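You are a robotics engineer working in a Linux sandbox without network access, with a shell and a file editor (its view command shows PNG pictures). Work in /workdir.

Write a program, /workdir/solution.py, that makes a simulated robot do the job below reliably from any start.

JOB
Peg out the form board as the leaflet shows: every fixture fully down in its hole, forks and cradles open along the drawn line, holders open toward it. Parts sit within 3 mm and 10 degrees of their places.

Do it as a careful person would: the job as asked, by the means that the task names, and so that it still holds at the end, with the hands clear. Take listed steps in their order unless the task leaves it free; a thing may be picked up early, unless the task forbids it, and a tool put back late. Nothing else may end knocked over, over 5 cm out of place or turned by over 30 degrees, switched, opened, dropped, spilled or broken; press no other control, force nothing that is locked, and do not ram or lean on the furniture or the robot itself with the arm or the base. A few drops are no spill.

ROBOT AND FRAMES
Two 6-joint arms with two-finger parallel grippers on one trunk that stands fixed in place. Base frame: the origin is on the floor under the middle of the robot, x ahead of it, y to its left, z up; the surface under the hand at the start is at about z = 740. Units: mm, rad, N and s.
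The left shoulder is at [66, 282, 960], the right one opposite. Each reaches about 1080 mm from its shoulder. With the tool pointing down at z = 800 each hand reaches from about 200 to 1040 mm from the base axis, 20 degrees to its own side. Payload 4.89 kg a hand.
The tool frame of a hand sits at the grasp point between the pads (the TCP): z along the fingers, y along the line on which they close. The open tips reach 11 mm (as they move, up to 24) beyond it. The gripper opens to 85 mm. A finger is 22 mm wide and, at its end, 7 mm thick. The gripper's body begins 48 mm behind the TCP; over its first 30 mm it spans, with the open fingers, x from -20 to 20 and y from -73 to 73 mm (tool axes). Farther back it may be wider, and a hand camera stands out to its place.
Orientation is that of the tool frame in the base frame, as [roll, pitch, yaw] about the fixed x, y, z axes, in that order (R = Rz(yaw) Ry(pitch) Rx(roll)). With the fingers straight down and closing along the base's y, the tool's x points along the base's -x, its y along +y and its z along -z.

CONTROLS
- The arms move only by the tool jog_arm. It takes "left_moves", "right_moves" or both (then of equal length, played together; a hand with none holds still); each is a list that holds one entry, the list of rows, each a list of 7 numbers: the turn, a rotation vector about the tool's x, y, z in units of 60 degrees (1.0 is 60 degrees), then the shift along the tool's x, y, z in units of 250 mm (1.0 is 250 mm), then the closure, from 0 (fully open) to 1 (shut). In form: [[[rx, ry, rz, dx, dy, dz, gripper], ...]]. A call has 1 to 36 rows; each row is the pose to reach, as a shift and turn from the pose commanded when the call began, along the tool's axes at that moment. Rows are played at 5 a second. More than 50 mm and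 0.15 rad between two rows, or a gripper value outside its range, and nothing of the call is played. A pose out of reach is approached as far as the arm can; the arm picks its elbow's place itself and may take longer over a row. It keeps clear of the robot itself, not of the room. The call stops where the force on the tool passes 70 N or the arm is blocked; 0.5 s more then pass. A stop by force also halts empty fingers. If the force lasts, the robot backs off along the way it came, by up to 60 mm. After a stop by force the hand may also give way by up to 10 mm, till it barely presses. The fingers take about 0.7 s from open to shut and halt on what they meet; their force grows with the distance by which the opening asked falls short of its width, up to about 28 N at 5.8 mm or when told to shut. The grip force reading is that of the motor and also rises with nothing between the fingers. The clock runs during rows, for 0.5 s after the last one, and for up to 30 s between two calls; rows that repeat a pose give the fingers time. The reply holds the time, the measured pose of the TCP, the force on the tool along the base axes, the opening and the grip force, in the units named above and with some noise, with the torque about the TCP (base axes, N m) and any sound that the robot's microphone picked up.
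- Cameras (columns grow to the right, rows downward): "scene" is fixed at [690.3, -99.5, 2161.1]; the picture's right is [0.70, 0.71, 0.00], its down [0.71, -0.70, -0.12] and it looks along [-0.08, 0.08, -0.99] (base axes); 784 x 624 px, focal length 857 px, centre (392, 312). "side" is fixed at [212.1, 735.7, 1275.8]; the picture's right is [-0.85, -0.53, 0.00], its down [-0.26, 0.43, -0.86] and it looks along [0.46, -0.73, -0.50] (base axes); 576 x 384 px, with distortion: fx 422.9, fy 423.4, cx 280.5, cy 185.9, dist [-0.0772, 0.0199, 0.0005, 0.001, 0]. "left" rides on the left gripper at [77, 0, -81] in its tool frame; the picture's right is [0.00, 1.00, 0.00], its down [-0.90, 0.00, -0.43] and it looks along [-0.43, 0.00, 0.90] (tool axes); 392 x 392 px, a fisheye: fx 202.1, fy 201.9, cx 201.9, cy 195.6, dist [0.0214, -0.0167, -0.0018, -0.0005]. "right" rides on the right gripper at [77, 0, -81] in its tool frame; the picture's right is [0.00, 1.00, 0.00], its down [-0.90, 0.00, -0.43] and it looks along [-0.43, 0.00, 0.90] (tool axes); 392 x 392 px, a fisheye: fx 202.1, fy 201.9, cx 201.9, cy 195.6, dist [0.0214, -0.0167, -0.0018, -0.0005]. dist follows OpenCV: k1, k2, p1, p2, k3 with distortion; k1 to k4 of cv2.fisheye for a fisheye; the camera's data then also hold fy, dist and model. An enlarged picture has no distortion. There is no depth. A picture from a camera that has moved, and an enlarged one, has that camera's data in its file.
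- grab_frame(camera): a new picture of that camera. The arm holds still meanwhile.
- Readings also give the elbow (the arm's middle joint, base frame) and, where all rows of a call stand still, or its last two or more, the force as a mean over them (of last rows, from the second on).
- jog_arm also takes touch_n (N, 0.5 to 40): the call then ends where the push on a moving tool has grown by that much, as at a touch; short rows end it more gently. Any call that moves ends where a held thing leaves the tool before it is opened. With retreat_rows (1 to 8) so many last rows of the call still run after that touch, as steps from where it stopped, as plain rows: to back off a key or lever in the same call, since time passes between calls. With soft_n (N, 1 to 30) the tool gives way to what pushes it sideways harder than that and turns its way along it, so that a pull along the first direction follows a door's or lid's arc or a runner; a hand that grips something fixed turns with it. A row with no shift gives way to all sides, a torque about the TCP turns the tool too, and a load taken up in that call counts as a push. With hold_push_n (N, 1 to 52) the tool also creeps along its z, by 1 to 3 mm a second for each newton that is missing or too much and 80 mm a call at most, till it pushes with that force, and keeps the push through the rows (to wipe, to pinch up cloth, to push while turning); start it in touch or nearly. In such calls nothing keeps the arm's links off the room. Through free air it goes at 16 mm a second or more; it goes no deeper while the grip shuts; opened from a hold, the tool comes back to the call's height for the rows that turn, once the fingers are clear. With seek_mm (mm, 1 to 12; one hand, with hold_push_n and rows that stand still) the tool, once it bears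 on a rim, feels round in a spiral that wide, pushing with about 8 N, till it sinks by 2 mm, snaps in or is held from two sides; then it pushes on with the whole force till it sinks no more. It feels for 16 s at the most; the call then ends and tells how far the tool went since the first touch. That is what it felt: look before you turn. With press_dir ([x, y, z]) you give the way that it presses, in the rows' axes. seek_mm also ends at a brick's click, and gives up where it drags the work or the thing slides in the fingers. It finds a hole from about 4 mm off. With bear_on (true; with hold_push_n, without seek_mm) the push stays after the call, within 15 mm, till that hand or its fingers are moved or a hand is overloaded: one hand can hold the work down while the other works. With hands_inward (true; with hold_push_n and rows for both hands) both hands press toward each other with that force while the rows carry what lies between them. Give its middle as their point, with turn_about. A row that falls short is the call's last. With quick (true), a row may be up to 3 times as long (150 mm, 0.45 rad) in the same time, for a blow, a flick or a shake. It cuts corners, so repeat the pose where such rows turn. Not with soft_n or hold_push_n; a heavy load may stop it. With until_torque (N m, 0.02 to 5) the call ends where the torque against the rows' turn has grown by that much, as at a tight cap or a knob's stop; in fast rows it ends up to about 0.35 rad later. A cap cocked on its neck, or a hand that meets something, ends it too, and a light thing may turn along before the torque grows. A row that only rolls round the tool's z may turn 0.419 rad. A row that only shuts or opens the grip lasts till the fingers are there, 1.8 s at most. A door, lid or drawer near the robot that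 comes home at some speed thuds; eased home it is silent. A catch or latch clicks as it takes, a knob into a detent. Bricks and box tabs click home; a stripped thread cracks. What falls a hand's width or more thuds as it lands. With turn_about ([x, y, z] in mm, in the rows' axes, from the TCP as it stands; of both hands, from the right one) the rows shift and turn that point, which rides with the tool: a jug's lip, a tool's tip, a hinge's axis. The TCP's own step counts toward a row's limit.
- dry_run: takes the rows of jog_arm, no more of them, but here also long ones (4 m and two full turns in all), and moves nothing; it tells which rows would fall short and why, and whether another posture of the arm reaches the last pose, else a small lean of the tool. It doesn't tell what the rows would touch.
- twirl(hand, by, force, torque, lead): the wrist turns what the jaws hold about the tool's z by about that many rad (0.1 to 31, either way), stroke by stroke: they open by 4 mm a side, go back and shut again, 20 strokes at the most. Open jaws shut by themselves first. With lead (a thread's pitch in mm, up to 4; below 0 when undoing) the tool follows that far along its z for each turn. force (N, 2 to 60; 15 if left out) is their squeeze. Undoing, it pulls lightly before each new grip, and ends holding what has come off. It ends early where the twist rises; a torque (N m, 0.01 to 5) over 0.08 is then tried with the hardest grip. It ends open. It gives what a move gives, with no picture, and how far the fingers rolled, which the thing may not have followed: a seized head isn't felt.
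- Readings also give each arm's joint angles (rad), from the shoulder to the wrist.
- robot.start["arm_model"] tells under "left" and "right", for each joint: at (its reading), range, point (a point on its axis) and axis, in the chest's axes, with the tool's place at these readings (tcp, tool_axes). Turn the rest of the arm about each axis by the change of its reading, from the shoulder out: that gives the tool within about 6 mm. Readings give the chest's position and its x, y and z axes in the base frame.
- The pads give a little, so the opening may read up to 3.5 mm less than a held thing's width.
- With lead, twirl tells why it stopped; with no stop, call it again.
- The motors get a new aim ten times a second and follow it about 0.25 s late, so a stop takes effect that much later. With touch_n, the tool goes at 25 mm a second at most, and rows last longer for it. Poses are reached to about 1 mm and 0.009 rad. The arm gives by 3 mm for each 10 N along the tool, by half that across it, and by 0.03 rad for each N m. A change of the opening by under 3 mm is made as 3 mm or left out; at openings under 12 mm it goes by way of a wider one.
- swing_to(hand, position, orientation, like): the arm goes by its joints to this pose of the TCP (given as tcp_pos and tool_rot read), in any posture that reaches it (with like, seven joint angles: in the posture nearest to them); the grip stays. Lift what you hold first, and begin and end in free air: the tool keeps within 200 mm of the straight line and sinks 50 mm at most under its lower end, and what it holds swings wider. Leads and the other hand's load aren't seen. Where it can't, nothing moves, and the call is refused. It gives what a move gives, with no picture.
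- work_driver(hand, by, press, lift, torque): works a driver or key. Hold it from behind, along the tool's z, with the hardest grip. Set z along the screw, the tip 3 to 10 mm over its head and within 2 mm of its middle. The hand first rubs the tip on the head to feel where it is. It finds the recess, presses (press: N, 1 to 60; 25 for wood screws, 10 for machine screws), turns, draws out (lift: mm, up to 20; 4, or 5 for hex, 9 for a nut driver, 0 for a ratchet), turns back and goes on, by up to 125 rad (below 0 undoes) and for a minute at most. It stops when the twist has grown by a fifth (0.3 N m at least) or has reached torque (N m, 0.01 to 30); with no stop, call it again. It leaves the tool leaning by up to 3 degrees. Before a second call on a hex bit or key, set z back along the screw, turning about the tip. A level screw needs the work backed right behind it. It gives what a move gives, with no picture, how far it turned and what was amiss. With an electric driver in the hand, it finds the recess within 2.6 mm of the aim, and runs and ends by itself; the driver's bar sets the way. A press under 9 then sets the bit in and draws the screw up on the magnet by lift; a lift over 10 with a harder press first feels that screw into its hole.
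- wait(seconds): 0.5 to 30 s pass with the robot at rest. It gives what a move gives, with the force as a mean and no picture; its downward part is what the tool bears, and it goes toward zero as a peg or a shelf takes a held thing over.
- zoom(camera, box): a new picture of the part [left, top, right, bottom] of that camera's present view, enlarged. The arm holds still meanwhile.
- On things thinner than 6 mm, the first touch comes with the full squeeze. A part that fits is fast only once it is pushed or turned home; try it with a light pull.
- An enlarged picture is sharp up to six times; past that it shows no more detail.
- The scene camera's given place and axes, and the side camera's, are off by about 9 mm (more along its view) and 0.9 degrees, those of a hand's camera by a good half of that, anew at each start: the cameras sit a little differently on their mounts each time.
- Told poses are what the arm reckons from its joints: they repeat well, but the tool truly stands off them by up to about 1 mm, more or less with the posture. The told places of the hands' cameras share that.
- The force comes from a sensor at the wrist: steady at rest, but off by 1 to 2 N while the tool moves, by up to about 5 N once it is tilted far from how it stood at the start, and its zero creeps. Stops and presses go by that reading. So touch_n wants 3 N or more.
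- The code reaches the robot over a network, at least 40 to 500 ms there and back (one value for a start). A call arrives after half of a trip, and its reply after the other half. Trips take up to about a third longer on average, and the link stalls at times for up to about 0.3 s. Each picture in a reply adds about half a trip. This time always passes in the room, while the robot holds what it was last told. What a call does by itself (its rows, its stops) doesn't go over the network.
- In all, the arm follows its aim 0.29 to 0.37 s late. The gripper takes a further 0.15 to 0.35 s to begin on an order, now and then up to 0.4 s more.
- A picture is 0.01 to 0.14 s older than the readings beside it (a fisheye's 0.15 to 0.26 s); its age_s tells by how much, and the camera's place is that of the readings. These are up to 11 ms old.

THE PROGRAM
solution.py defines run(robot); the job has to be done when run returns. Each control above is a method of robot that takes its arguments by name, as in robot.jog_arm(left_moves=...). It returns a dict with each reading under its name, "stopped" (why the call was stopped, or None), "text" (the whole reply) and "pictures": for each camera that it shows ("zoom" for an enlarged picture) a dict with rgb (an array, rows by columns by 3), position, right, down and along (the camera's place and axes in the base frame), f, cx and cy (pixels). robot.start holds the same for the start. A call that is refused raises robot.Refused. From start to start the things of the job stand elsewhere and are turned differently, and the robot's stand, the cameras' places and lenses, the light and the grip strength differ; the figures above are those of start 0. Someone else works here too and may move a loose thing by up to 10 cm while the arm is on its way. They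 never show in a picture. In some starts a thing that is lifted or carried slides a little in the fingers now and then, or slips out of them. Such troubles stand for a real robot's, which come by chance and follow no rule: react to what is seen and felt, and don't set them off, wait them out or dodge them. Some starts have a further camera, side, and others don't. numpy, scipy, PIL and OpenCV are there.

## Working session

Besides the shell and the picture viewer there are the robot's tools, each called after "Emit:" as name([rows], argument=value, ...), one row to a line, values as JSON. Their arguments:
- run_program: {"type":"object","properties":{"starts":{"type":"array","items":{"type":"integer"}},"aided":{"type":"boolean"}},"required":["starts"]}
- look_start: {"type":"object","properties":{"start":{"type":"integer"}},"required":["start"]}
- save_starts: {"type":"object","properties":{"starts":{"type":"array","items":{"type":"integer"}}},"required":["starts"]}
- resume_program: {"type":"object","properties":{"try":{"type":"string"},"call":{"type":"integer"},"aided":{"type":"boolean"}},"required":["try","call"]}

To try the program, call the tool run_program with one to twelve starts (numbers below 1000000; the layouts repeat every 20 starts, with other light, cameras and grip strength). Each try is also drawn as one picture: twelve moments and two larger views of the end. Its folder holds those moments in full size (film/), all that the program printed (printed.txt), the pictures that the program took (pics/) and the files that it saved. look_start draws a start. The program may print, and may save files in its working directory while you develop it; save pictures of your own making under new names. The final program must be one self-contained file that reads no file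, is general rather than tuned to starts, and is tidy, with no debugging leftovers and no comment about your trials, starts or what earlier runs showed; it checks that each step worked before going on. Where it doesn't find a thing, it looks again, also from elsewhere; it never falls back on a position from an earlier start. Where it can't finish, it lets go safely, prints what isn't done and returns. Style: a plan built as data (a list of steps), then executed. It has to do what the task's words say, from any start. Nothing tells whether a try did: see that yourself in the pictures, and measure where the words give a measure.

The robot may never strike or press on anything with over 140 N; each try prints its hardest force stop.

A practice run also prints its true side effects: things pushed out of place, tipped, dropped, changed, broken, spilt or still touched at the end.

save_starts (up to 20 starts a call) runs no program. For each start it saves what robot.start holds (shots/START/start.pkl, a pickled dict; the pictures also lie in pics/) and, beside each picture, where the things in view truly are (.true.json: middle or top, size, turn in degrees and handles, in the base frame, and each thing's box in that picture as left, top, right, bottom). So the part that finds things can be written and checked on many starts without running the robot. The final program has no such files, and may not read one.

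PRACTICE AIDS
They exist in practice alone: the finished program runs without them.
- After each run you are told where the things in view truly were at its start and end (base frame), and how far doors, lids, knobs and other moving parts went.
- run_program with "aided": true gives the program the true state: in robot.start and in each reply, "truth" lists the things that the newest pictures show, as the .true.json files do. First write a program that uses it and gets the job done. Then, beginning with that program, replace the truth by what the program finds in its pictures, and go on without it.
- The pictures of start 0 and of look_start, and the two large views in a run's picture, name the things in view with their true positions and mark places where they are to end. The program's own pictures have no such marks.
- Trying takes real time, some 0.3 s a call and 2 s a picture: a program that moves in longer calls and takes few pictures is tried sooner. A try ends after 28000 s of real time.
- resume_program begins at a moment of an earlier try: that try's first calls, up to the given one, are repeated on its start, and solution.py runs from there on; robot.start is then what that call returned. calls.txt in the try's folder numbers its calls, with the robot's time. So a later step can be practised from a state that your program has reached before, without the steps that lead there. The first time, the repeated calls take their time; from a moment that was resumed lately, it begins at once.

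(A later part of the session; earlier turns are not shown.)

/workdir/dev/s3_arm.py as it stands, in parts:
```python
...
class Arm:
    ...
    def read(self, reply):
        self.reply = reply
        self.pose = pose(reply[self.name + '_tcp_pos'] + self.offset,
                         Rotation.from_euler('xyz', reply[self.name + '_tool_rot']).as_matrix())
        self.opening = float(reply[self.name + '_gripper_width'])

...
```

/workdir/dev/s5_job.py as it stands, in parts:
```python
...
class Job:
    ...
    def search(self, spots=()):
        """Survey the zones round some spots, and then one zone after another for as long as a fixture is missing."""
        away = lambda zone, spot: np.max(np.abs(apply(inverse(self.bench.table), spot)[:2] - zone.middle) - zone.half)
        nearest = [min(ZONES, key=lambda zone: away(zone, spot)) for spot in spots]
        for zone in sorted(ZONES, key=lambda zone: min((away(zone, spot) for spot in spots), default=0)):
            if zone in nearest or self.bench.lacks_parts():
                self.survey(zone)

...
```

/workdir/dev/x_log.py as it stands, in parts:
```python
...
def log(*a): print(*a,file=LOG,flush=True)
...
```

```bash
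cd /workdir/dev; cat > odd.py <<'EOF'
import sys,re,glob
for pat in sys.argv[1:]:
  for d in sorted(glob.glob('/workdir/runs/'+pat)):
    L=open(d+'/log.txt').read().split('\n');blocks=[[]]
    for l in L:
        if l.startswith(('MOVE','SURVEY','END')): blocks.append([])
        blocks[-1].append(l)
    print('==',d.split('/')[-1],'moves',sum(l.startswith('MOVE') for l in L),L[-2][:40])
    for b in blocks:
        t='\n'.join(b)
        if re.search('TROUBLE|NOT PLAIN|SLID|seek|torque|Traceback|left the|Error',t) or re.search(r'grip at.*stop',t) or (t.startswith('SURVEY') and "['" in t):
            print('\n'.join(l[:175] for l in b if not (l.startswith('  look') and 'NOT' not in l and 'TROUBLE' not in t)))
EOF
python3 odd.py '013_*'; echo; grep -h TRUE ../runs/013_*/log.txt | awk '{print $(NF-2)}' | tr '\n' ' ' | cut -c1-1500
```

```text
== 013_start1 moves 26 END real 732 cpu 122 pics 176
MOVE t772 l cr:seat(-83,295,11) y90 -> T(0,112) c0.39 w21/31 tilt 0/0 tipz 8 cam 0
  grip at (0.2,0.5,0.1)r(0.1,0.1,-0.1) w31.2 
  hand w21.1 #38 s82 o0.87 c1.00 (-9.3,0.3,9.2)r(-0.5,0.5,0.1) 
     un 5 (-0.4,0.1,-0.2)r(0.0,0.0,-0.0) sl 82 (-9.3,0.3,9.2)r(-0.5,0.5,0.1) TRUE (-9.3,-0.2,8.1) tilt 1 SLID
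  board (0.4,0.3,-0.0) 0.08 5
  lower (-0.1,-0.2,-0.7) 
MOVE t932 r po:up(-43,-376,8) y66 -> T(90,-68) c1.05 w19/29 tilt 0/0 tipz 18 cam 0
  grip at (-0.2,-0.3,-0.2)r(0.1,-0.1,0.1) w28.8 
  hand w18.3 #50 s67 o0.83 c0.99 (0.1,-0.0,0.1)r(-0.0,-0.0,-0.0) 
     un 67 (0.1,-0.0,0.1)r(-0.0,-0.0,-0.0) sl 83 (-1.9,0.2,2.6)r(-0.7,0.3,-0.0) TRUE (-1.1,-0.2,0.6) tilt 1 
  board (0.1,0.3,0.0) -0.01 4
  lower (0.2,-0.8,11.0) stop
    play ['hold_push_n', 'until_torque'] t971 z-2.8 w18.3 None
    play ['hold_push_n'] t973 z-8.1 w18.3 None
MOVE t982 r po:up(-46,-210,9) y35 -> T(-90,-68) c1.06 w19/29 tilt 0/0 tipz 16 cam 0
  grip at (0.5,-0.2,0.2)r(0.3,-0.0,-0.3) w28.8 
  hand w18.3 #53 s57 o0.74 c0.97 (-0.1,0.0,-0.0)r(-0.0,-0.0,0.0) 
     un 57 (-0.1,0.0,-0.0)r(-0.0,-0.0,0.0) sl 80 (-2.6,0.3,3.1)r(-0.7,0.6,-0.1) TRUE (-1.1,0.2,-0.2) tilt 1 
  board (-0.1,-0.0,0.0) -0.02 3
  lower (0.2,-0.1,12.2) stop
    play ['hold_push_n', 'until_torque'] t1017 z-4.6 w18.3  the torque grew by the amount asked; the commande
    play ['hold_push_n'] t1020 z-7.0 w18.3 None
== 013_start2 moves 23 END real 913 cpu 144 pics 245
MOVE t211 l pl:L89(33,433,-7) h76 xz-1.0 -> T(-90,157) c1.79 w20/30 tilt 60/30 tipz 10 cam -50
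  grip at (0.3,-0.2,0.1)r(0.0,0.3,-0.1) w28.8 
  hand w20.0 #9 s76 o0.89 c0.99 (0.9,-0.1,3.5)r(-0.1,2.5,0.0) 
     un 65 (1.8,-0.1,1.3)r(0.0,0.0,-0.0) sl 76 (0.9,-0.1,3.5)r(-0.1,2.5,0.0) TRUE (1.1,0.0,2.5) tilt 1 SLID
  board (0.0,0.1,0.0) 0.01 3
  lower (0.1,-0.7,-0.1) 
MOVE t325 l sw:L90(123,421,-7) h75 xz1.0 -> T(0,-157) c1.61 w28/38 tilt 45/45 tipz 15 cam -71
  grip at (-0.3,-0.1,0.0)r(-0.1,-0.1,0.1) w38.0 
  hand w28.0 #18 s95 o0.78 c0.79 (0.3,-0.1,0.3)r(0.0,-0.0,0.0) 
     un 95 (0.3,-0.1,0.3)r(0.0,-0.0,0.0) sl 114 (-1.9,-0.2,3.1)r(0.2,-2.1,-0.2) TRUE (-0.5,0.5,1.1) tilt 3 
  board (-0.1,0.1,0.0) 0.04 4
  lower (-0.2,-0.7,12.1) stop
    play ['hold_push_n'] t367 z-0.3 w28.0 None
    play ['hold_push_n', 'seek_mm'] t372 z-10.5 w28.0  it sank and bears again, or is held from two side
MOVE t515 r po:up(-81,-377,9) y9 -> T(-90,22) c1.05 w19/29 tilt 0/0 tipz 18 cam 0
  look#32 s86 o0.97 c0.99 (0.5,0.5,-0.0)r(0.0,-0.0,0.7) 
  grip at (0.2,0.0,0.1)r(0.2,0.2,-0.2) w28.8 
  hand w18.5 #33 s66 o0.88 c0.98 (-0.1,0.1,-0.0)r(0.0,0.0,0.0) 
     un 66 (-0.1,0.1,-0.0)r(0.0,0.0,0.0) sl 79 (-2.3,-0.1,2.7)r(0.2,0.4,0.0) TRUE (-0.0,-1.0,0.8) tilt 0 
  board (-0.2,0.0,0.0) -0.00 3
  lower (-0.2,0.4,10.8) stop
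    play ['hold_push_n', 'until_torque'] t550 z0.1 w18.5 None
    play ['hold_push_n', 'until_torque'] t552 z0.1 w18.5  the torque grew by the amount asked; the commande
    play ['hold_push_n', 'until_torque'] t555 z0.3 w18.5  the torque grew by the amount asked; the commande
    play ['hold_push_n', 'seek_mm'] t572 z-4.6 w18.5 None
    play ['hold_push_n', 'until_torque'] t576 z-1.1 w18.5 None
    play ['hold_push_n', 'until_torque'] t578 z0.5 w18.5  the torque grew by the amount asked; the commande
    play ['hold_push_n', 'until_torque'] t579 z0.1 w18.5  the torque grew by the amount asked; the commande
  hand w18.5 #34 s66 o0.90 c0.92 (-4.0,2.1,-1.6)r(-2.6,-1.9,-0.0) 
     un 3 (-0.8,0.1,-0.6)r(-0.0,0.0,0.0) sl 66 (-4.0,2.1,-1.6)r(-2.6,-1.9,-0.0) TRUE (-1.1,1.0,-4.4) tilt 5 SLID
  board (0.1,-0.1,0.0) 0.00 4
  lower (-0.3,-0.4,9.5) stop
    play ['hold_push_n', 'until_torque'] t594 z-0.3 w18.5 None
    play ['hold_push_n', 'until_torque'] t597 z0.3 w18.5  the torque grew by the amount asked; the commande
    play ['hold_push_n', 'until_torque'] t599 z-0.1 w18.5 None
    play ['hold_push_n', 'seek_mm'] t616 z-1.2 w18.0 None
    play ['hold_push_n', 'until_torque'] t621 z0.2 w18.0 None
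    play ['hold_push_n', 'until_torque'] t622 z0.1 w18.0  the torque grew by the amount asked; the commande
    play ['hold_push_n', 'until_torque'] t626 z0.0 w18.0 None
  hand w18.0 #35 s73 o0.91 c0.95 (3.4,-0.2,-0.5)r(-0.3,5.6,0.0) 
     un 31 (1.0,-0.2,0.8)r(0.0,0.0,-0.0) sl 73 (3.4,-0.2,-0.5)r(-0.3,5.6,0.0) TRUE (5.0,-0.8,-3.3) tilt 5 SLID
  board (-0.2,0.2,-0.0) -0.01 2
  lower (-0.5,-0.3,9.0) stop
    play ['hold_push_n', 'until_torque'] t643 z0.1 w18.0 None
    play ['hold_push_n', 'until_torque'] t650 z0.1 w18.0 None
    play ['hold_push_n', 'until_torque'] t652 z0.0 w18.0  the torque grew by the amount asked; the commande
    play ['hold_push_n', 'seek_mm'] t670 z-1.2 w18.0 None
    play ['hold_push_n', 'until_torque'] t674 z-0.1 w18.0 None
    play ['hold_push_n', 'until_torque'] t680 z0.2 w18.0 None
    play ['hold_push_n', 'until_torque'] t684 z-0.2 w18.0 None
  lower (0.7,0.1,-1.2) 
  TROUBLE the peg did not go into its hole; it was put back [[-80.0, -377.0, -6.0], [-90.0, 22.0, 0.0]]
SURVEY#36 [  15. -315.] 24 parts 18 -> 19 fitted 10 ['po:L91(-58,-385,-8) h7 xz-1.0']
  board (-0.3,-0.3,0.0) 0.01 220
MOVE t454 l po:L90(-205,0,-8) h-90 xz-1.0 -> T(-90,22) c2.15 w14/24 tilt 30/60 tipz 17 cam -87
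  look#40 s101 o0.93 c0.99 (-0.1,0.1,0.0)r(0.0,0.0,-0.1) 
  grip at (0.2,-0.2,-0.1)r(0.1,-0.0,-0.1) w24.0 
    play [] t835 z0.1 w0.0  the held thing left the tool; the commanded pose 
  TROUBLE the part slipped out of the fingers [[-184.0, 50.0, 60.0]]
SURVEY#41 [-235.  130.] 16 parts 18 -> 19 fitted 10 ['po:L90(-189,24,-8) h-89 xz-0.3']
MOVE t919 l po:L90(-200,0,-8) h-91 xz-1.0 -> T(-90,22) c2.27 w14/24 tilt 60/30 tipz 13 cam -50
  grip at (0.3,0.3,-0.4)r(-0.3,-0.1,0.1) w23.5 
  hand w14.0 #48 s43 o0.64 c0.88 (-0.2,0.2,-0.1)r(0.0,-0.0,-0.0) 
     un 43 (-0.2,0.2,-0.1)r(0.0,-0.0,-0.0) sl 50 (-1.2,0.3,2.0)r(0.6,2.8,-0.3) TRUE (-0.3,-0.3,0.6) tilt 1 
  board (0.3,0.2,0.0) 0.16 6
  lower (-0.4,-0.0,11.1) stop
    play ['hold_push_n'] t1001 z-0.4 w14.0 None
    play ['hold_push_n', 'seek_mm'] t1018 z-3.7 w14.0 None
    play ['hold_push_n', 'until_torque'] t1020 z-0.3 w14.0  the torque grew by the amount asked; the commande
    play ['hold_push_n', 'until_torque'] t1022 z0.9 w14.0 None
    play ['hold_push_n', 'until_torque'] t1024 z-0.3 w14.0 None
  hand w14.0 #49 s55 o0.78 c0.95 (-1.7,-0.5,-1.5)r(1.9,7.6,-1.4) 
     un 8 (-1.1,0.2,-0.8)r(0.0,-0.0,-0.0) sl 55 (-1.7,-0.5,-1.5)r(1.9,7.6,-1.4) TRUE (-2.7,-1.2,-1.8) tilt 6 SLID
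  board (-0.2,-0.2,-0.0) -0.12 6
  lower (0.2,0.5,9.0) stop
    play ['hold_push_n'] t1038 z-1.0 w14.0 None
    play ['hold_push_n', 'seek_mm'] t1043 z-5.3 w14.0  it sank and bears again, or is held from two side
== 013_start3 moves 21 END real 613 cpu 111 pics 164
MOVE t420 l cr:seat(-26,235,12) y-3 -> T(90,113) c0.36 w21/31 tilt 0/0 tipz 8 cam 0
  grip at (-0.6,-0.1,0.2)r(-0.1,0.3,0.1) w31.2 
  hand w20.9 #24 s86 o0.83 c1.00 (0.2,0.2,0.1)r(0.0,-0.0,0.0) 
     un 86 (0.2,0.2,0.1)r(0.0,-0.0,0.0) sl 88 (-0.3,0.2,0.7)r(-0.0,-0.3,0.0) TRUE (-1.3,1.0,-0.5) tilt 1 
  board (-0.9,-1.4,0.0) -0.05 3
  lower (-0.3,0.0,12.5) stop
    play ['hold_push_n'] t451 z-0.2 w20.9 None
    play ['hold_push_n', 'seek_mm'] t454 z-11.7 w20.9  it sank and bears again, or is held from two side
MOVE t82 r po:up(-120,-264,8) y74 -> T(90,-68) c1.02 w19/29 tilt 0/0 tipz 18 cam 0
  grip at (-0.6,0.2,0.2)r(0.2,0.3,-0.2) w28.8 
  hand w18.5 #27 s72 o0.89 c0.99 (-0.2,-0.0,-0.1)r(-0.1,-0.0,-0.0) 
     un 72 (-0.2,-0.0,-0.1)r(-0.1,-0.0,-0.0) sl 84 (-1.8,0.2,2.4)r(-1.1,0.7,-0.0) TRUE (0.0,0.5,-0.6) tilt 1 
  board (0.5,1.4,0.0) -0.10 6
  lower (0.3,-0.2,9.6) stop
    play ['hold_push_n', 'until_torque'] t504 z0.8 w18.5 None
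    play ['hold_push_n', 'until_torque'] t512 z-4.5 w18.5 None
    play ['hold_push_n'] t514 z-1.1 w18.5 None
MOVE t522 r po:up(18,-378,8) y83 -> T(-90,22) c1.09 w19/29 tilt 1/0 tipz 24 cam 0
  grip at (0.0,0.2,-0.9)r(0.1,0.2,0.1) w28.8 
  hand w18.5 #30 s65 o0.81 c0.96 (0.2,0.0,0.2)r(-0.0,-0.0,0.0) 
     un 65 (0.2,0.0,0.2)r(-0.0,-0.0,0.0) sl 78 (-1.5,0.0,2.9)r(-0.8,0.7,0.1) TRUE (-0.6,1.0,0.3) tilt 1 
  board (0.1,-0.2,0.0) -0.01 2
  lower (0.3,0.0,10.9) stop
    play ['hold_push_n', 'until_torque'] t552 z-3.3 w18.5  the torque grew by the amount asked; the commande
    play ['hold_push_n'] t554 z-7.0 w18.5 None
MOVE t562 r po:up(-21,-378,8) y31 -> T(90,22) c1.07 w19/29 tilt 0/0 tipz 18 cam 0
  grip at (-0.1,-0.0,0.6)r(-0.0,-0.2,-0.2) w29.3 
  hand w18.5 #33 s62 o0.85 c0.94 (-0.0,-0.2,0.0)r(-0.0,0.0,0.0) 
     un 62 (-0.0,-0.2,0.0)r(-0.0,0.0,0.0) sl 71 (-1.9,-0.4,3.2)r(-0.3,1.2,0.0) TRUE (-0.2,-0.2,-1.0) tilt 0 
  board (0.1,0.1,0.0) -0.03 3
  lower (-0.1,0.8,10.2) stop
    play ['hold_push_n', 'until_torque'] t600 z-3.7 w18.5  the torque grew by the amount asked; the commande
    play ['hold_push_n'] t602 z-7.0 w18.5 None
== 013_start5 moves 23 END real 631 cpu 115 pics 154
MOVE t703 r po:up(96,-380,8) y15 -> T(-90,-68) c1.08 w19/29 tilt 0/0 tipz 24 cam 0
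  grip at (-0.6,0.2,-0.4)r(-0.4,-0.1,-0.1) w28.8 
  hand w18.5 #43 s79 o0.91 c0.98 (0.7,-0.1,0.5)r(0.0,0.0,0.0) 
     un 79 (0.7,-0.1,0.5)r(0.0,0.0,0.0) sl 83 (-0.5,-0.3,2.7)r(0.4,0.8,0.0) TRUE (1.7,0.0,-0.6) tilt 1 
  board (0.3,0.2,-0.0) 0.01 2
  lower (0.2,0.2,9.8) stop
    play ['hold_push_n', 'until_torque'] t740 z-3.8 w18.5  the torque grew by the amount asked; the commande
    play ['hold_push_n'] t742 z-6.7 w18.5 None

(-0.7,-0.7,0.7) (-0.3,-0.3,-0.5) (-0.2,-1.0,0.6) (-0.4,-0.4,0.6) (-0.7,0.1,0.1) (-0.6,0.5,0.3) (0.0,-0.7,1.3) (-0.6,-0.2,1.2) (0.3,-0.8,-0.2) tilt (-1.7,0.5,1.0) (-0.2,0.2,-0.4) (-1.1,-0.5,0.8) (-1.1,-0.2,0.6) (-1.1,0.2,-0.2) (0.6,-0.5,1.0) (0.7,-0.7,0.7) (-0.8,-0.6,0.4) (-0.8,-0.3,-0.2) (-0.1,0.2,-0.0) tilt (0.0,-0.5,-0.7) (0.5,-0.6,0.1) (-0.5,0.5,1.1) (-0.7,-0.2,-1.3) (-0.4,-0.1,-0.5) (0.7,-0.8,-0.5) (0.8,0.2,0.7) (-0.0,-1.0,0.8) tilt tilt (0.1,-0.6,-0.9) (-0.3,-0.3,0.6) tilt (1.3,-0.5,0.2) (1.0,0.5,0.2) (0.3,0.0,-0.2) (-0.8,-1.2,-0.5) (0.1,-0.2,0.7) (-1.0,-0.2,-0.6) (-1.5,0.7,-0.7) (-1.0,0.1,0.1) (1.5,-0.6,-0.1) (0.0,0.8,-0.1) (-1.3,1.0,-0.5) (0.0,0.5,-0.6) (-0.6,1.0,0.3) (-0.2,-0.2,-1.0) (-0.6,-0.8,0.5) (-0.8,-0.2,-1.9) (-0.2,0.2,-0.2) (0.5,-0.2,-0.1) (0.1,0.1,-0.2) (-1.1,-0.6,-0.4) (0.2,0.5,-0.8) (0.1,0.1,-1.0) (0.7,0.1,-0.4) (-0.6,0.7,-0.1) (0.6,0.3,-0.5) (0.2,0.5,-1.0) (-0.0,-0.4,-0.1) (-0.4,0.2,0.8) (-0.5,0.2,-1.1) (-0.6,0.4,0.4) (0.6,0.3,-0.1) (1.7,0.0,-0.6) (1.4,-0.6,-0.3) (1.0,0.1,1.0) (0.6,0.7,0.6) (0.5,-0.8,0.1) 
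```

```bash
cd /workdir/dev; ls; wc -l s*.py; cat build.sh; cat s0_head.py s1_geom.py s1b_things.py
```

```text
base0.py
build.sh
devlib.py
fix005.pkl
mk_scenes.py
mont.py
odd.py
s0_head.py
s1_geom.py
s1b_things.py
s2_view.py
s2b_world.py
s2c_parts.py
s3_arm.py
s4_plan.py
s4b_grasp.py
s5_job.py
sc_a.pkl
sc_b.pkl
scenes.py
t_cal.py
t_dbg.py
t_det.py
t_dims.py
t_gr.py
t_hand.py
t_keep.py
t_plan.py
x_base.py
x_data.py
x_log.py
x_man.py
x_man2.py
x_view.py
   10 s0_head.py
  198 s1_geom.py
  172 s1b_things.py
  242 s2_view.py
   92 s2b_world.py
  213 s2c_parts.py
  180 s3_arm.py
   45 s4_plan.py
  223 s4b_grasp.py
  350 s5_job.py
   14 scenes.py
 1739 total
#!/bin/bash
cd /workdir/dev
python3 - "$@" <<'PY'
import sys
parts=[open(f+'.py').read().strip('\n') for f in 's0_head s1_geom s1b_things s2_view s2b_world s2c_parts s3_arm s4_plan s4b_grasp s5_job'.split()]
s='\n\n\n'.join(parts)+'\n'
for extra in sys.argv[1:]: s+=open(extra).read()
open('../solution.py','w').write(s)
PY
python3 -m py_compile ../solution.py && wc -l ../solution.py
import collections
import functools
import itertools

import cv2
import numpy as np
from scipy.optimize import least_squares
from scipy.spatial import ConvexHull
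from scipy.spatial.transform import Rotation

# ------------------------------------------------------------------ geometry

UP = np.array([0.0, 0.0, 1.0])


def unit(v):
    v = np.asarray(v, float)
    return v / np.maximum(np.linalg.norm(v, axis=-1, keepdims=True), 1e-9)


def turn(axis, degrees):
    return Rotation.from_euler(axis, degrees, degrees=True).as_matrix()


def pose(position=(0, 0, 0), axes=None):
    """A 4 x 4 pose."""
    T = np.eye(4)
    T[:3, 3] = position
    if axes is not None:
        T[:3, :3] = axes
    return T


def nudge(x):
    """The pose for a shift x[:3] and a rotation vector x[3:6]."""
    return pose(x[:3], Rotation.from_rotvec(x[3:6]).as_matrix())


def shifted(T, by):
    """T (or a stack of poses), moved by a vector of the base frame."""
    T = np.array(T)
    T[..., :3, 3] += by
    return T


def inverse(T):
    return np.linalg.inv(T)


def apply(T, points):
    return np.asarray(points, float) @ T[:3, :3].T + T[:3, 3]


def angle_between(A, B):
    """Degrees between the orientations of two poses (or stacks of them)."""
    return np.degrees(np.arccos(np.clip((np.sum(A[..., :3, :3] * B[..., :3, :3], axis=(-1, -2)) - 1) / 2, -1, 1)))


def lean(T):
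    """Degrees by which the z axis of T stands off the upright."""
    return np.degrees(np.arccos(np.clip(T[..., 2, 2], -1, 1)))


def distance(A, B):
    return float(np.linalg.norm(A[:3, 3] - B[:3, 3]))


def block(x, y, z):
    """Corners of a box, from its three ranges."""
    return np.array([(a, b, c) for a in x for b in y for c in z], float)


def disc(radius, z, sides=24):
    a = np.arange(sides) * 2 * np.pi / sides
    return np.array([(radius * np.cos(t), radius * np.sin(t), h) for t in a for h in z])


def prism(x, outline):
    """A convex (y, z) outline, drawn out along x."""
    return np.array([(a, b, c) for a in x for b, c in outline], float)


def box(x, y, z, frame=None):
    """A collision box (pose of its middle, half sizes), from its ranges in a frame."""
    low, high = np.sort([x, y, z], axis=1).T
    middle = pose((low + high) / 2)
    return (middle if frame is None else frame @ middle), (high - low) / 2


def moved(T, boxes):
    return [(T @ middle, half) for middle, half in boxes]


def stacked(boxes):
    return np.array([frame for frame, _ in boxes]), np.array([half for _, half in boxes])


def box_gaps(A, a, B, b):
    """Gaps between pairs of boxes by the separating axis test; below zero they overlap."""
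    R = np.einsum('nki,nkj->nij', A[:, :3, :3], B[:, :3, :3])
    t = np.einsum('nki,nk->ni', A[:, :3, :3], B[:, :3, 3] - A[:, :3, 3])
    Q = np.abs(R)
    gap = np.maximum((np.abs(t) - a - np.einsum('nij,nj->ni', Q, b)).max(1),
                     (np.abs(np.einsum('ni,nij->nj', t, R)) - b - np.einsum('nij,ni->nj', Q, a)).max(1))
    p, q = [1, 2, 0], [2, 0, 1]
    cross = (np.abs(t[:, q, None] * R[:, p] - t[:, p, None] * R[:, q])
             - a[:, p, None] * Q[:, q] - a[:, q, None] * Q[:, p]
             - b[:, None, p] * Q[:, :, q] - b[:, None, q] * Q[:, :, p])
    length = np.sqrt(np.maximum(1 - R * R, 1e-9))
    return np.maximum(gap, np.where(length > 0.02, cross / length, -1e9).max((1, 2)))


class Obstacles:
    """A set of boxes that tells how far other boxes and balls keep from it."""

    FAR = 30.0

    def __init__(self, boxes):
        self.frames, self.halves = stacked(boxes)

    def point_gaps(self, points):
        """Distance of each point (rows) from each box (columns)."""
        axes = self.frames[:, :3, :3]
        local = (points @ axes.transpose(1, 0, 2).reshape(3, -1)).reshape(len(points), -1, 3)
        over = np.abs(local - np.einsum('mk,mki->mi', self.frames[:, :3, 3], axes)) - self.halves
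        return np.linalg.norm(np.maximum(over, 0), axis=2)

    def near(self, point, reach):
        """Those of the boxes that come within reach of a point."""
        keep = self.point_gaps(point[None])[0] < reach
        return Obstacles(list(zip(self.frames[keep], self.halves[keep])))

    def ball_room(self, centres, radii):
        """Least gap for each row of balls."""
        gaps = self.point_gaps(centres.reshape(-1, 3)).min(1).reshape(centres.shape[:2])
        return np.minimum((gaps - radii).min(1), self.FAR)

    def box_room(self, frames, halves, far=FAR):
        """Least gap for each row of boxes; gaps over far are not told apart."""
        count, each = frames.shape[:2]
        frames = frames.reshape(-1, 4, 4)
        halves = np.broadcast_to(halves, (count, each, 3)).reshape(-1, 3)
        rough = self.point_gaps(frames[:, :3, 3]) - np.linalg.norm(halves, axis=1)[:, None]
        i, j = np.nonzero(rough < far)
        room = np.full(count, float(far))
        if len(i):
            gaps = box_gaps(frames[i], halves[i], self.frames[j], self.halves[j])
            np.minimum.at(room, i // each, np.maximum(gaps, rough[i, j]))
        return room


class Solid:
    """A union of convex pieces, with points along its edges for matching it to pictures."""

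    def __init__(self, pieces, step=1.5):
        self.pieces = [np.asarray(piece, float) for piece in pieces]
        self.corners = np.vstack(self.pieces)
        self.middle = (self.corners.min(0) + self.corners.max(0)) / 2
        self.radius = np.linalg.norm(self.corners - self.middle, axis=1).max()
        faces = [self._faces(piece) for piece in self.pieces]
        self.planes = np.vstack(faces)
        self.first_plane = np.cumsum([0] + [len(f) for f in faces[:-1]])
        rows = [row for k, piece in enumerate(self.pieces) for row in self._edges(piece, faces[k], step, k)]
        point, along, one, two, owner = (np.array(column) for column in zip(*rows))
        out_one, out_two = np.cross(along, two), np.cross(along, one)
        out_one *= np.sign(np.sum(out_one * one, 1))[:, None]
        out_two *= np.sign(np.sum(out_two * two, 1))[:, None]
        # A face that lies against another piece makes the edge a seam or an inner corner.
        covered_one = self.contains(point + 0.05 * one - 0.1 * out_two)
        covered_two = self.contains(point + 0.05 * two - 0.1 * out_one)
        inner = self.contains(point + 0.1 * (one + two))
        keep = ~(covered_one & covered_two)
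        self.point, self.along, self.owner = point[keep], along[keep], owner[keep]
        self.one = np.where(covered_one[:, None], two, one)[keep]
        self.two = np.where(covered_two[:, None], one, two)[keep]
        self.seam = ((covered_one | covered_two) & ~inner)[keep]
        self.smooth = (np.sum(one * two, 1) > 0.955)[keep]
        self.outward = unit(self.one + self.two)

    @staticmethod
    def _faces(piece):
        planes = ConvexHull(piece).equations
        _, first = np.unique(np.round(planes, 4) + 0.0, axis=0, return_index=True)
        return planes[first]

    @staticmethod
    def _edges(piece, faces, step, owner):
        on = np.abs(piece @ faces[:, :3].T + faces[:, 3]) < 1e-4
        for i, j in itertools.combinations(range(len(faces)), 2):
            ends = piece[on[:, i] & on[:, j]]
            if len(ends) == 2:
                count = max(1, round(np.linalg.norm(ends[1] - ends[0]) / step))
                for s in (np.arange(count) + 0.5) / count:
                    yield ends[0] + s * (ends[1] - ends[0]), unit(ends[1] - ends[0]), faces[i, :3], faces[j, :3], owner

    def contains(self, points):
        height = points @ self.planes[:, :3].T + self.planes[:, 3]
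        return (np.maximum.reduceat(height, self.first_plane, axis=1) < 0).any(1)

    def hides(self, points, eye):
        """Which points the solid hides from the eye, all in its own frame."""
        at_point = points @ self.planes[:, :3].T + self.planes[:, 3]
        at_eye = self.planes[:, :3] @ eye + self.planes[:, 3]
        share = at_point / np.where(np.abs(at_point - at_eye) < 1e-9, 1e-9, at_point - at_eye)
        enter = np.where(at_point > 0, np.where(at_eye > 0, 2.0, share), 0.0)
        leave = np.where((at_point <= 0) & (at_eye > 0), share, 1.0)
        return (np.maximum.reduceat(enter, self.first_plane, axis=1)
                < np.minimum.reduceat(leave, self.first_plane, axis=1)).any(1)
# ------------------------------------------------------------------ the leaflet

# A place is a row (0 nearest the robot), a column (0 on the right) and the yaw of the fixture's own x axis.
Target = collections.namedtuple('Target', 'kind place')
LEAFLET = [[Target(kind, (row, column, yaw)) for row, column in holes] for kind, yaw, holes in (
    ('plug holder', -90, [(0, 7), (2, 7), (4, 7)]),
    ('switch holder', 90, [(0, 0), (2, 0), (4, 0)]),
    ('cradle', 90, [(2, 6), (4, 6)]),
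    ('post', 0, [(0, 2), (0, 4), (4, 2), (4, 4)]),
    ('fork', 90, [(0, 5), (2, 1), (2, 3), (2, 5)]),
    ('fork', 0, [(1, 4), (3, 2), (3, 4)]))]


# ------------------------------------------------------------------ the things

HOLE, PEG_LENGTH = 9.0, 12.0
BOARD_HALF, BOARD_HEIGHT = (115.0, 182.0), 18.0
RACK_HALF, RACK_HEIGHT = (104.0, 70.0), 21.0
TRAY_HALF, TRAY_HEIGHT = (65.0, 48.0), 28.0
LEAFLET_HALF_WIDTH, LEAFLET_LENGTH = 210.0, 297.0
LEAFLET_SLOPE = pose(axes=turn('y', -59))
BOARD_HOLES = np.array([(45.0 * (row - 2), 45.0 * (column - 3.5), 0) for row in range(5) for column in range(8)])
RACK_HOLES = np.array([(x, y, 0.0) for x in (-84, -28, 28, 84) for y in (-50, 0, 50)])
TABLE_COLOUR = (97, 103, 106)
# For each colour: its hue, the width of that, and the saturation at which it is too pale.
HUES = {'green': (105, 30, 0.3), 'yellow': (46, 12, 0.47), 'orange': (19, 11, 0.44), 'blue': (222, 18, 0.38),
        'red': (355, 12, 0.42)}


def peg():
    return np.vstack([block((-4, 4), (-4, 4), (0, -9.5)), block((-2.6, 2.6), (-2.6, 2.6), (-PEG_LENGTH,))])


def holder(half_width):
    """A block with three walls on top; it is open toward +x."""
    w = half_width
    return [block((-11, 11), (-w, w), (0, 16)), block((-11, -8), (-w, w), (16, 30)),
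            block((-8, 11), (-w, 3 - w), (16, 30)), block((-8, 11), (w - 3, w), (16, 30))]


def cradle():
    """A block with a V groove along x."""
    return [block((-13, 13), (-10, 10), (0, 16))] + [
        prism((-13, 13), [(s * 1, 16), (s * 10, 16), (s * 10.5, 27), (s * 7.5, 27)]) for s in (-1, 1)]


def post():
    return [disc(10, (0, 4)), disc(7, (4, 38)), disc(9.4, (38, 41))]


def fork():
    """Two tapered prongs; the slot between them runs along x."""
    return [block((-6, 6), (-10, 10), (0, 16))] + [
        np.vstack([block((-6, 6), (s * 4.5, s * 10), (16,)), block((-4, 4), (s * 5.5, s * 10), (44,))])
        for s in (-1, 1)]


class Kind:
    """One sort of fixture. Its frame lies at the root of its square peg, with z up through the body."""

    def __init__(self, name, colour, pieces, symmetry):
        self.name, self.colour, self.symmetry = name, colour, symmetry
        self.is_round = symmetry == 90
        self.solid = Solid([peg()] + pieces)
        groups = self.solid.pieces if self.is_round else [peg(), np.vstack(pieces)]
        self.boxes = [box(*zip(group.min(0), group.max(0))) for group in groups]
        self.height = self.solid.corners[:, 2].max()


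KINDS = {kind.name: kind for kind in (
    Kind('plug holder', 'green', holder(10), 360),
    Kind('switch holder', 'black', holder(14), 360),
    Kind('cradle', 'yellow', cradle(), 180),
    Kind('post', 'orange', post(), 90),
    Kind('fork', 'blue', fork(), 180))}


class Part:
    """A fixture as it was last seen."""

    def __init__(self, kind, T):
        self.kind, self.pose = kind, T

    @property
    def middle(self):
        return apply(self.pose, self.kind.solid.middle)


def slab(half, top, bottom):
    return (-half[0], half[0]), (-half[1], half[1]), (bottom, top)


class Bench:
    """What is known of the bench. Board and racks have their frames on their top faces; the table's frame lies
    under the middle of the board as it was first found."""

    BOARD = Solid([block(*slab(BOARD_HALF, -0.4, -BOARD_HEIGHT))], 500)
    RACK = Solid([block(*slab(RACK_HALF, -0.4, -RACK_HEIGHT))], 500)
    TRAY = Solid([block(*slab(TRAY_HALF, TRAY_HEIGHT, 0))], 500)
    SHEET = Solid([block((0, LEAFLET_LENGTH), (-LEAFLET_HALF_WIDTH, LEAFLET_HALF_WIDTH), (-1, 0))], 500)

    def __init__(self, board):
        self.board = board
        self.table = shifted(board, -BOARD_HEIGHT * UP)
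        self.leaflet = self.tray = None
        self.racks, self.parts = {}, []

    def move_board(self, board):
        """Note that the board has slid, and the parts in its holes with it."""
        for part in filter(self.on_board, self.parts):
            part.pose = board @ inverse(self.board) @ part.pose
        self.board = board

    def hole(self, row, column, yaw=0):
        return self.board @ pose(BOARD_HOLES[8 * row + column], turn('z', yaw))

    def holes(self):
        plates = [(self.board, BOARD_HOLES)] + [(rack, RACK_HOLES) for rack in self.racks.values()]
        return [plate @ pose(place) for plate, places in plates for place in places]

    def seat(self, T):
        """The hole in which a part at T sits, if any."""
        return next((hole for hole in self.holes() if distance(hole, T) < 4 and lean(T) < 10), None)

    def on_board(self, part):
        return self.seat(part.pose) is not None and abs((inverse(self.board) @ part.pose)[1, 3]) < BOARD_HALF[1]

    def fills(self, part, target):
        """Whether the part sits fully down at the target, the right way round."""
        off, half = inverse(self.hole(*target.place)) @ part.pose, part.kind.symmetry / 2
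        yaw = (np.degrees(np.arctan2(off[1, 0], off[0, 0])) + half) % (2 * half) - half
        return (part.kind.name == target.kind and np.linalg.norm(off[:3, 3]) < 3 and lean(off) < 8
                and (part.kind.is_round or abs(yaw) < 15))

    def is_fitted(self, part):
        return any(self.fills(part, target) for step in LEAFLET for target in step)

    def unfilled(self, targets):
        return [target for target in targets if not any(self.fills(part, target) for part in self.parts)]

    def lacks_parts(self):
        needed = collections.Counter(target.kind for step in LEAFLET for target in step)
        return bool(needed - collections.Counter(part.kind.name for part in self.parts))

    def plates(self):
        return [(self.BOARD, self.board)] + [(self.RACK, rack) for rack in self.racks.values()]

    def screens(self):
        """The large things that have the colours of fixtures on them."""
        return ([(self.TRAY, self.tray)] if self.tray is not None else []) + (
            [(self.SHEET, self.leaflet @ LEAFLET_SLOPE)] if self.leaflet is not None else [])

    def occluders(self, point, but=None):
        """The solids that may hide something at a point."""
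        near = [(solid, T) for solid, T in self.plates() + self.screens()
                if np.max(solid.planes @ inverse(T) @ np.append(point, 1)) < 70]
        return near + [(part.kind.solid, part.pose) for part in self.parts
                       if part is not but and np.linalg.norm(part.middle - point) < 75]

    def boxes(self, but=()):
        """Everything that the arms keep clear of: table, wall, trunk, the gear past the tray, and the things."""
        table = self.table
        boxes = [box((-900, 900), (-1200, 1200), (-200, 0), table), box((330, 600), (-1200, 1200), (0, 900), table),
                 box((-200, 170), (-300, 300), (0, 1250)), box((-50, 330), (-1200, -530), (0, 110), table),
                 box((-400, -50), (-1200, -550), (0, 25), table), box(*slab(BOARD_HALF, 0, -60), self.board)]
        boxes += [box(*slab(np.add(RACK_HALF, 1.5), 0, -60), rack) for rack in self.racks.values()]
        if self.tray is not None:
            boxes.append(box(*slab(TRAY_HALF, TRAY_HEIGHT, -30), self.tray))
        leaflet, spare = (table @ pose((125, 0, 0)), 100) if self.leaflet is None else (self.leaflet, 2)
        width = LEAFLET_HALF_WIDTH + spare
        boxes.append(box((-30, LEAFLET_LENGTH + 5), (-width, width), (-220, 2), leaflet @ LEAFLET_SLOPE))
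        return boxes + [b for part in self.parts if part not in but for b in moved(part.pose, part.kind.boxes)]
```

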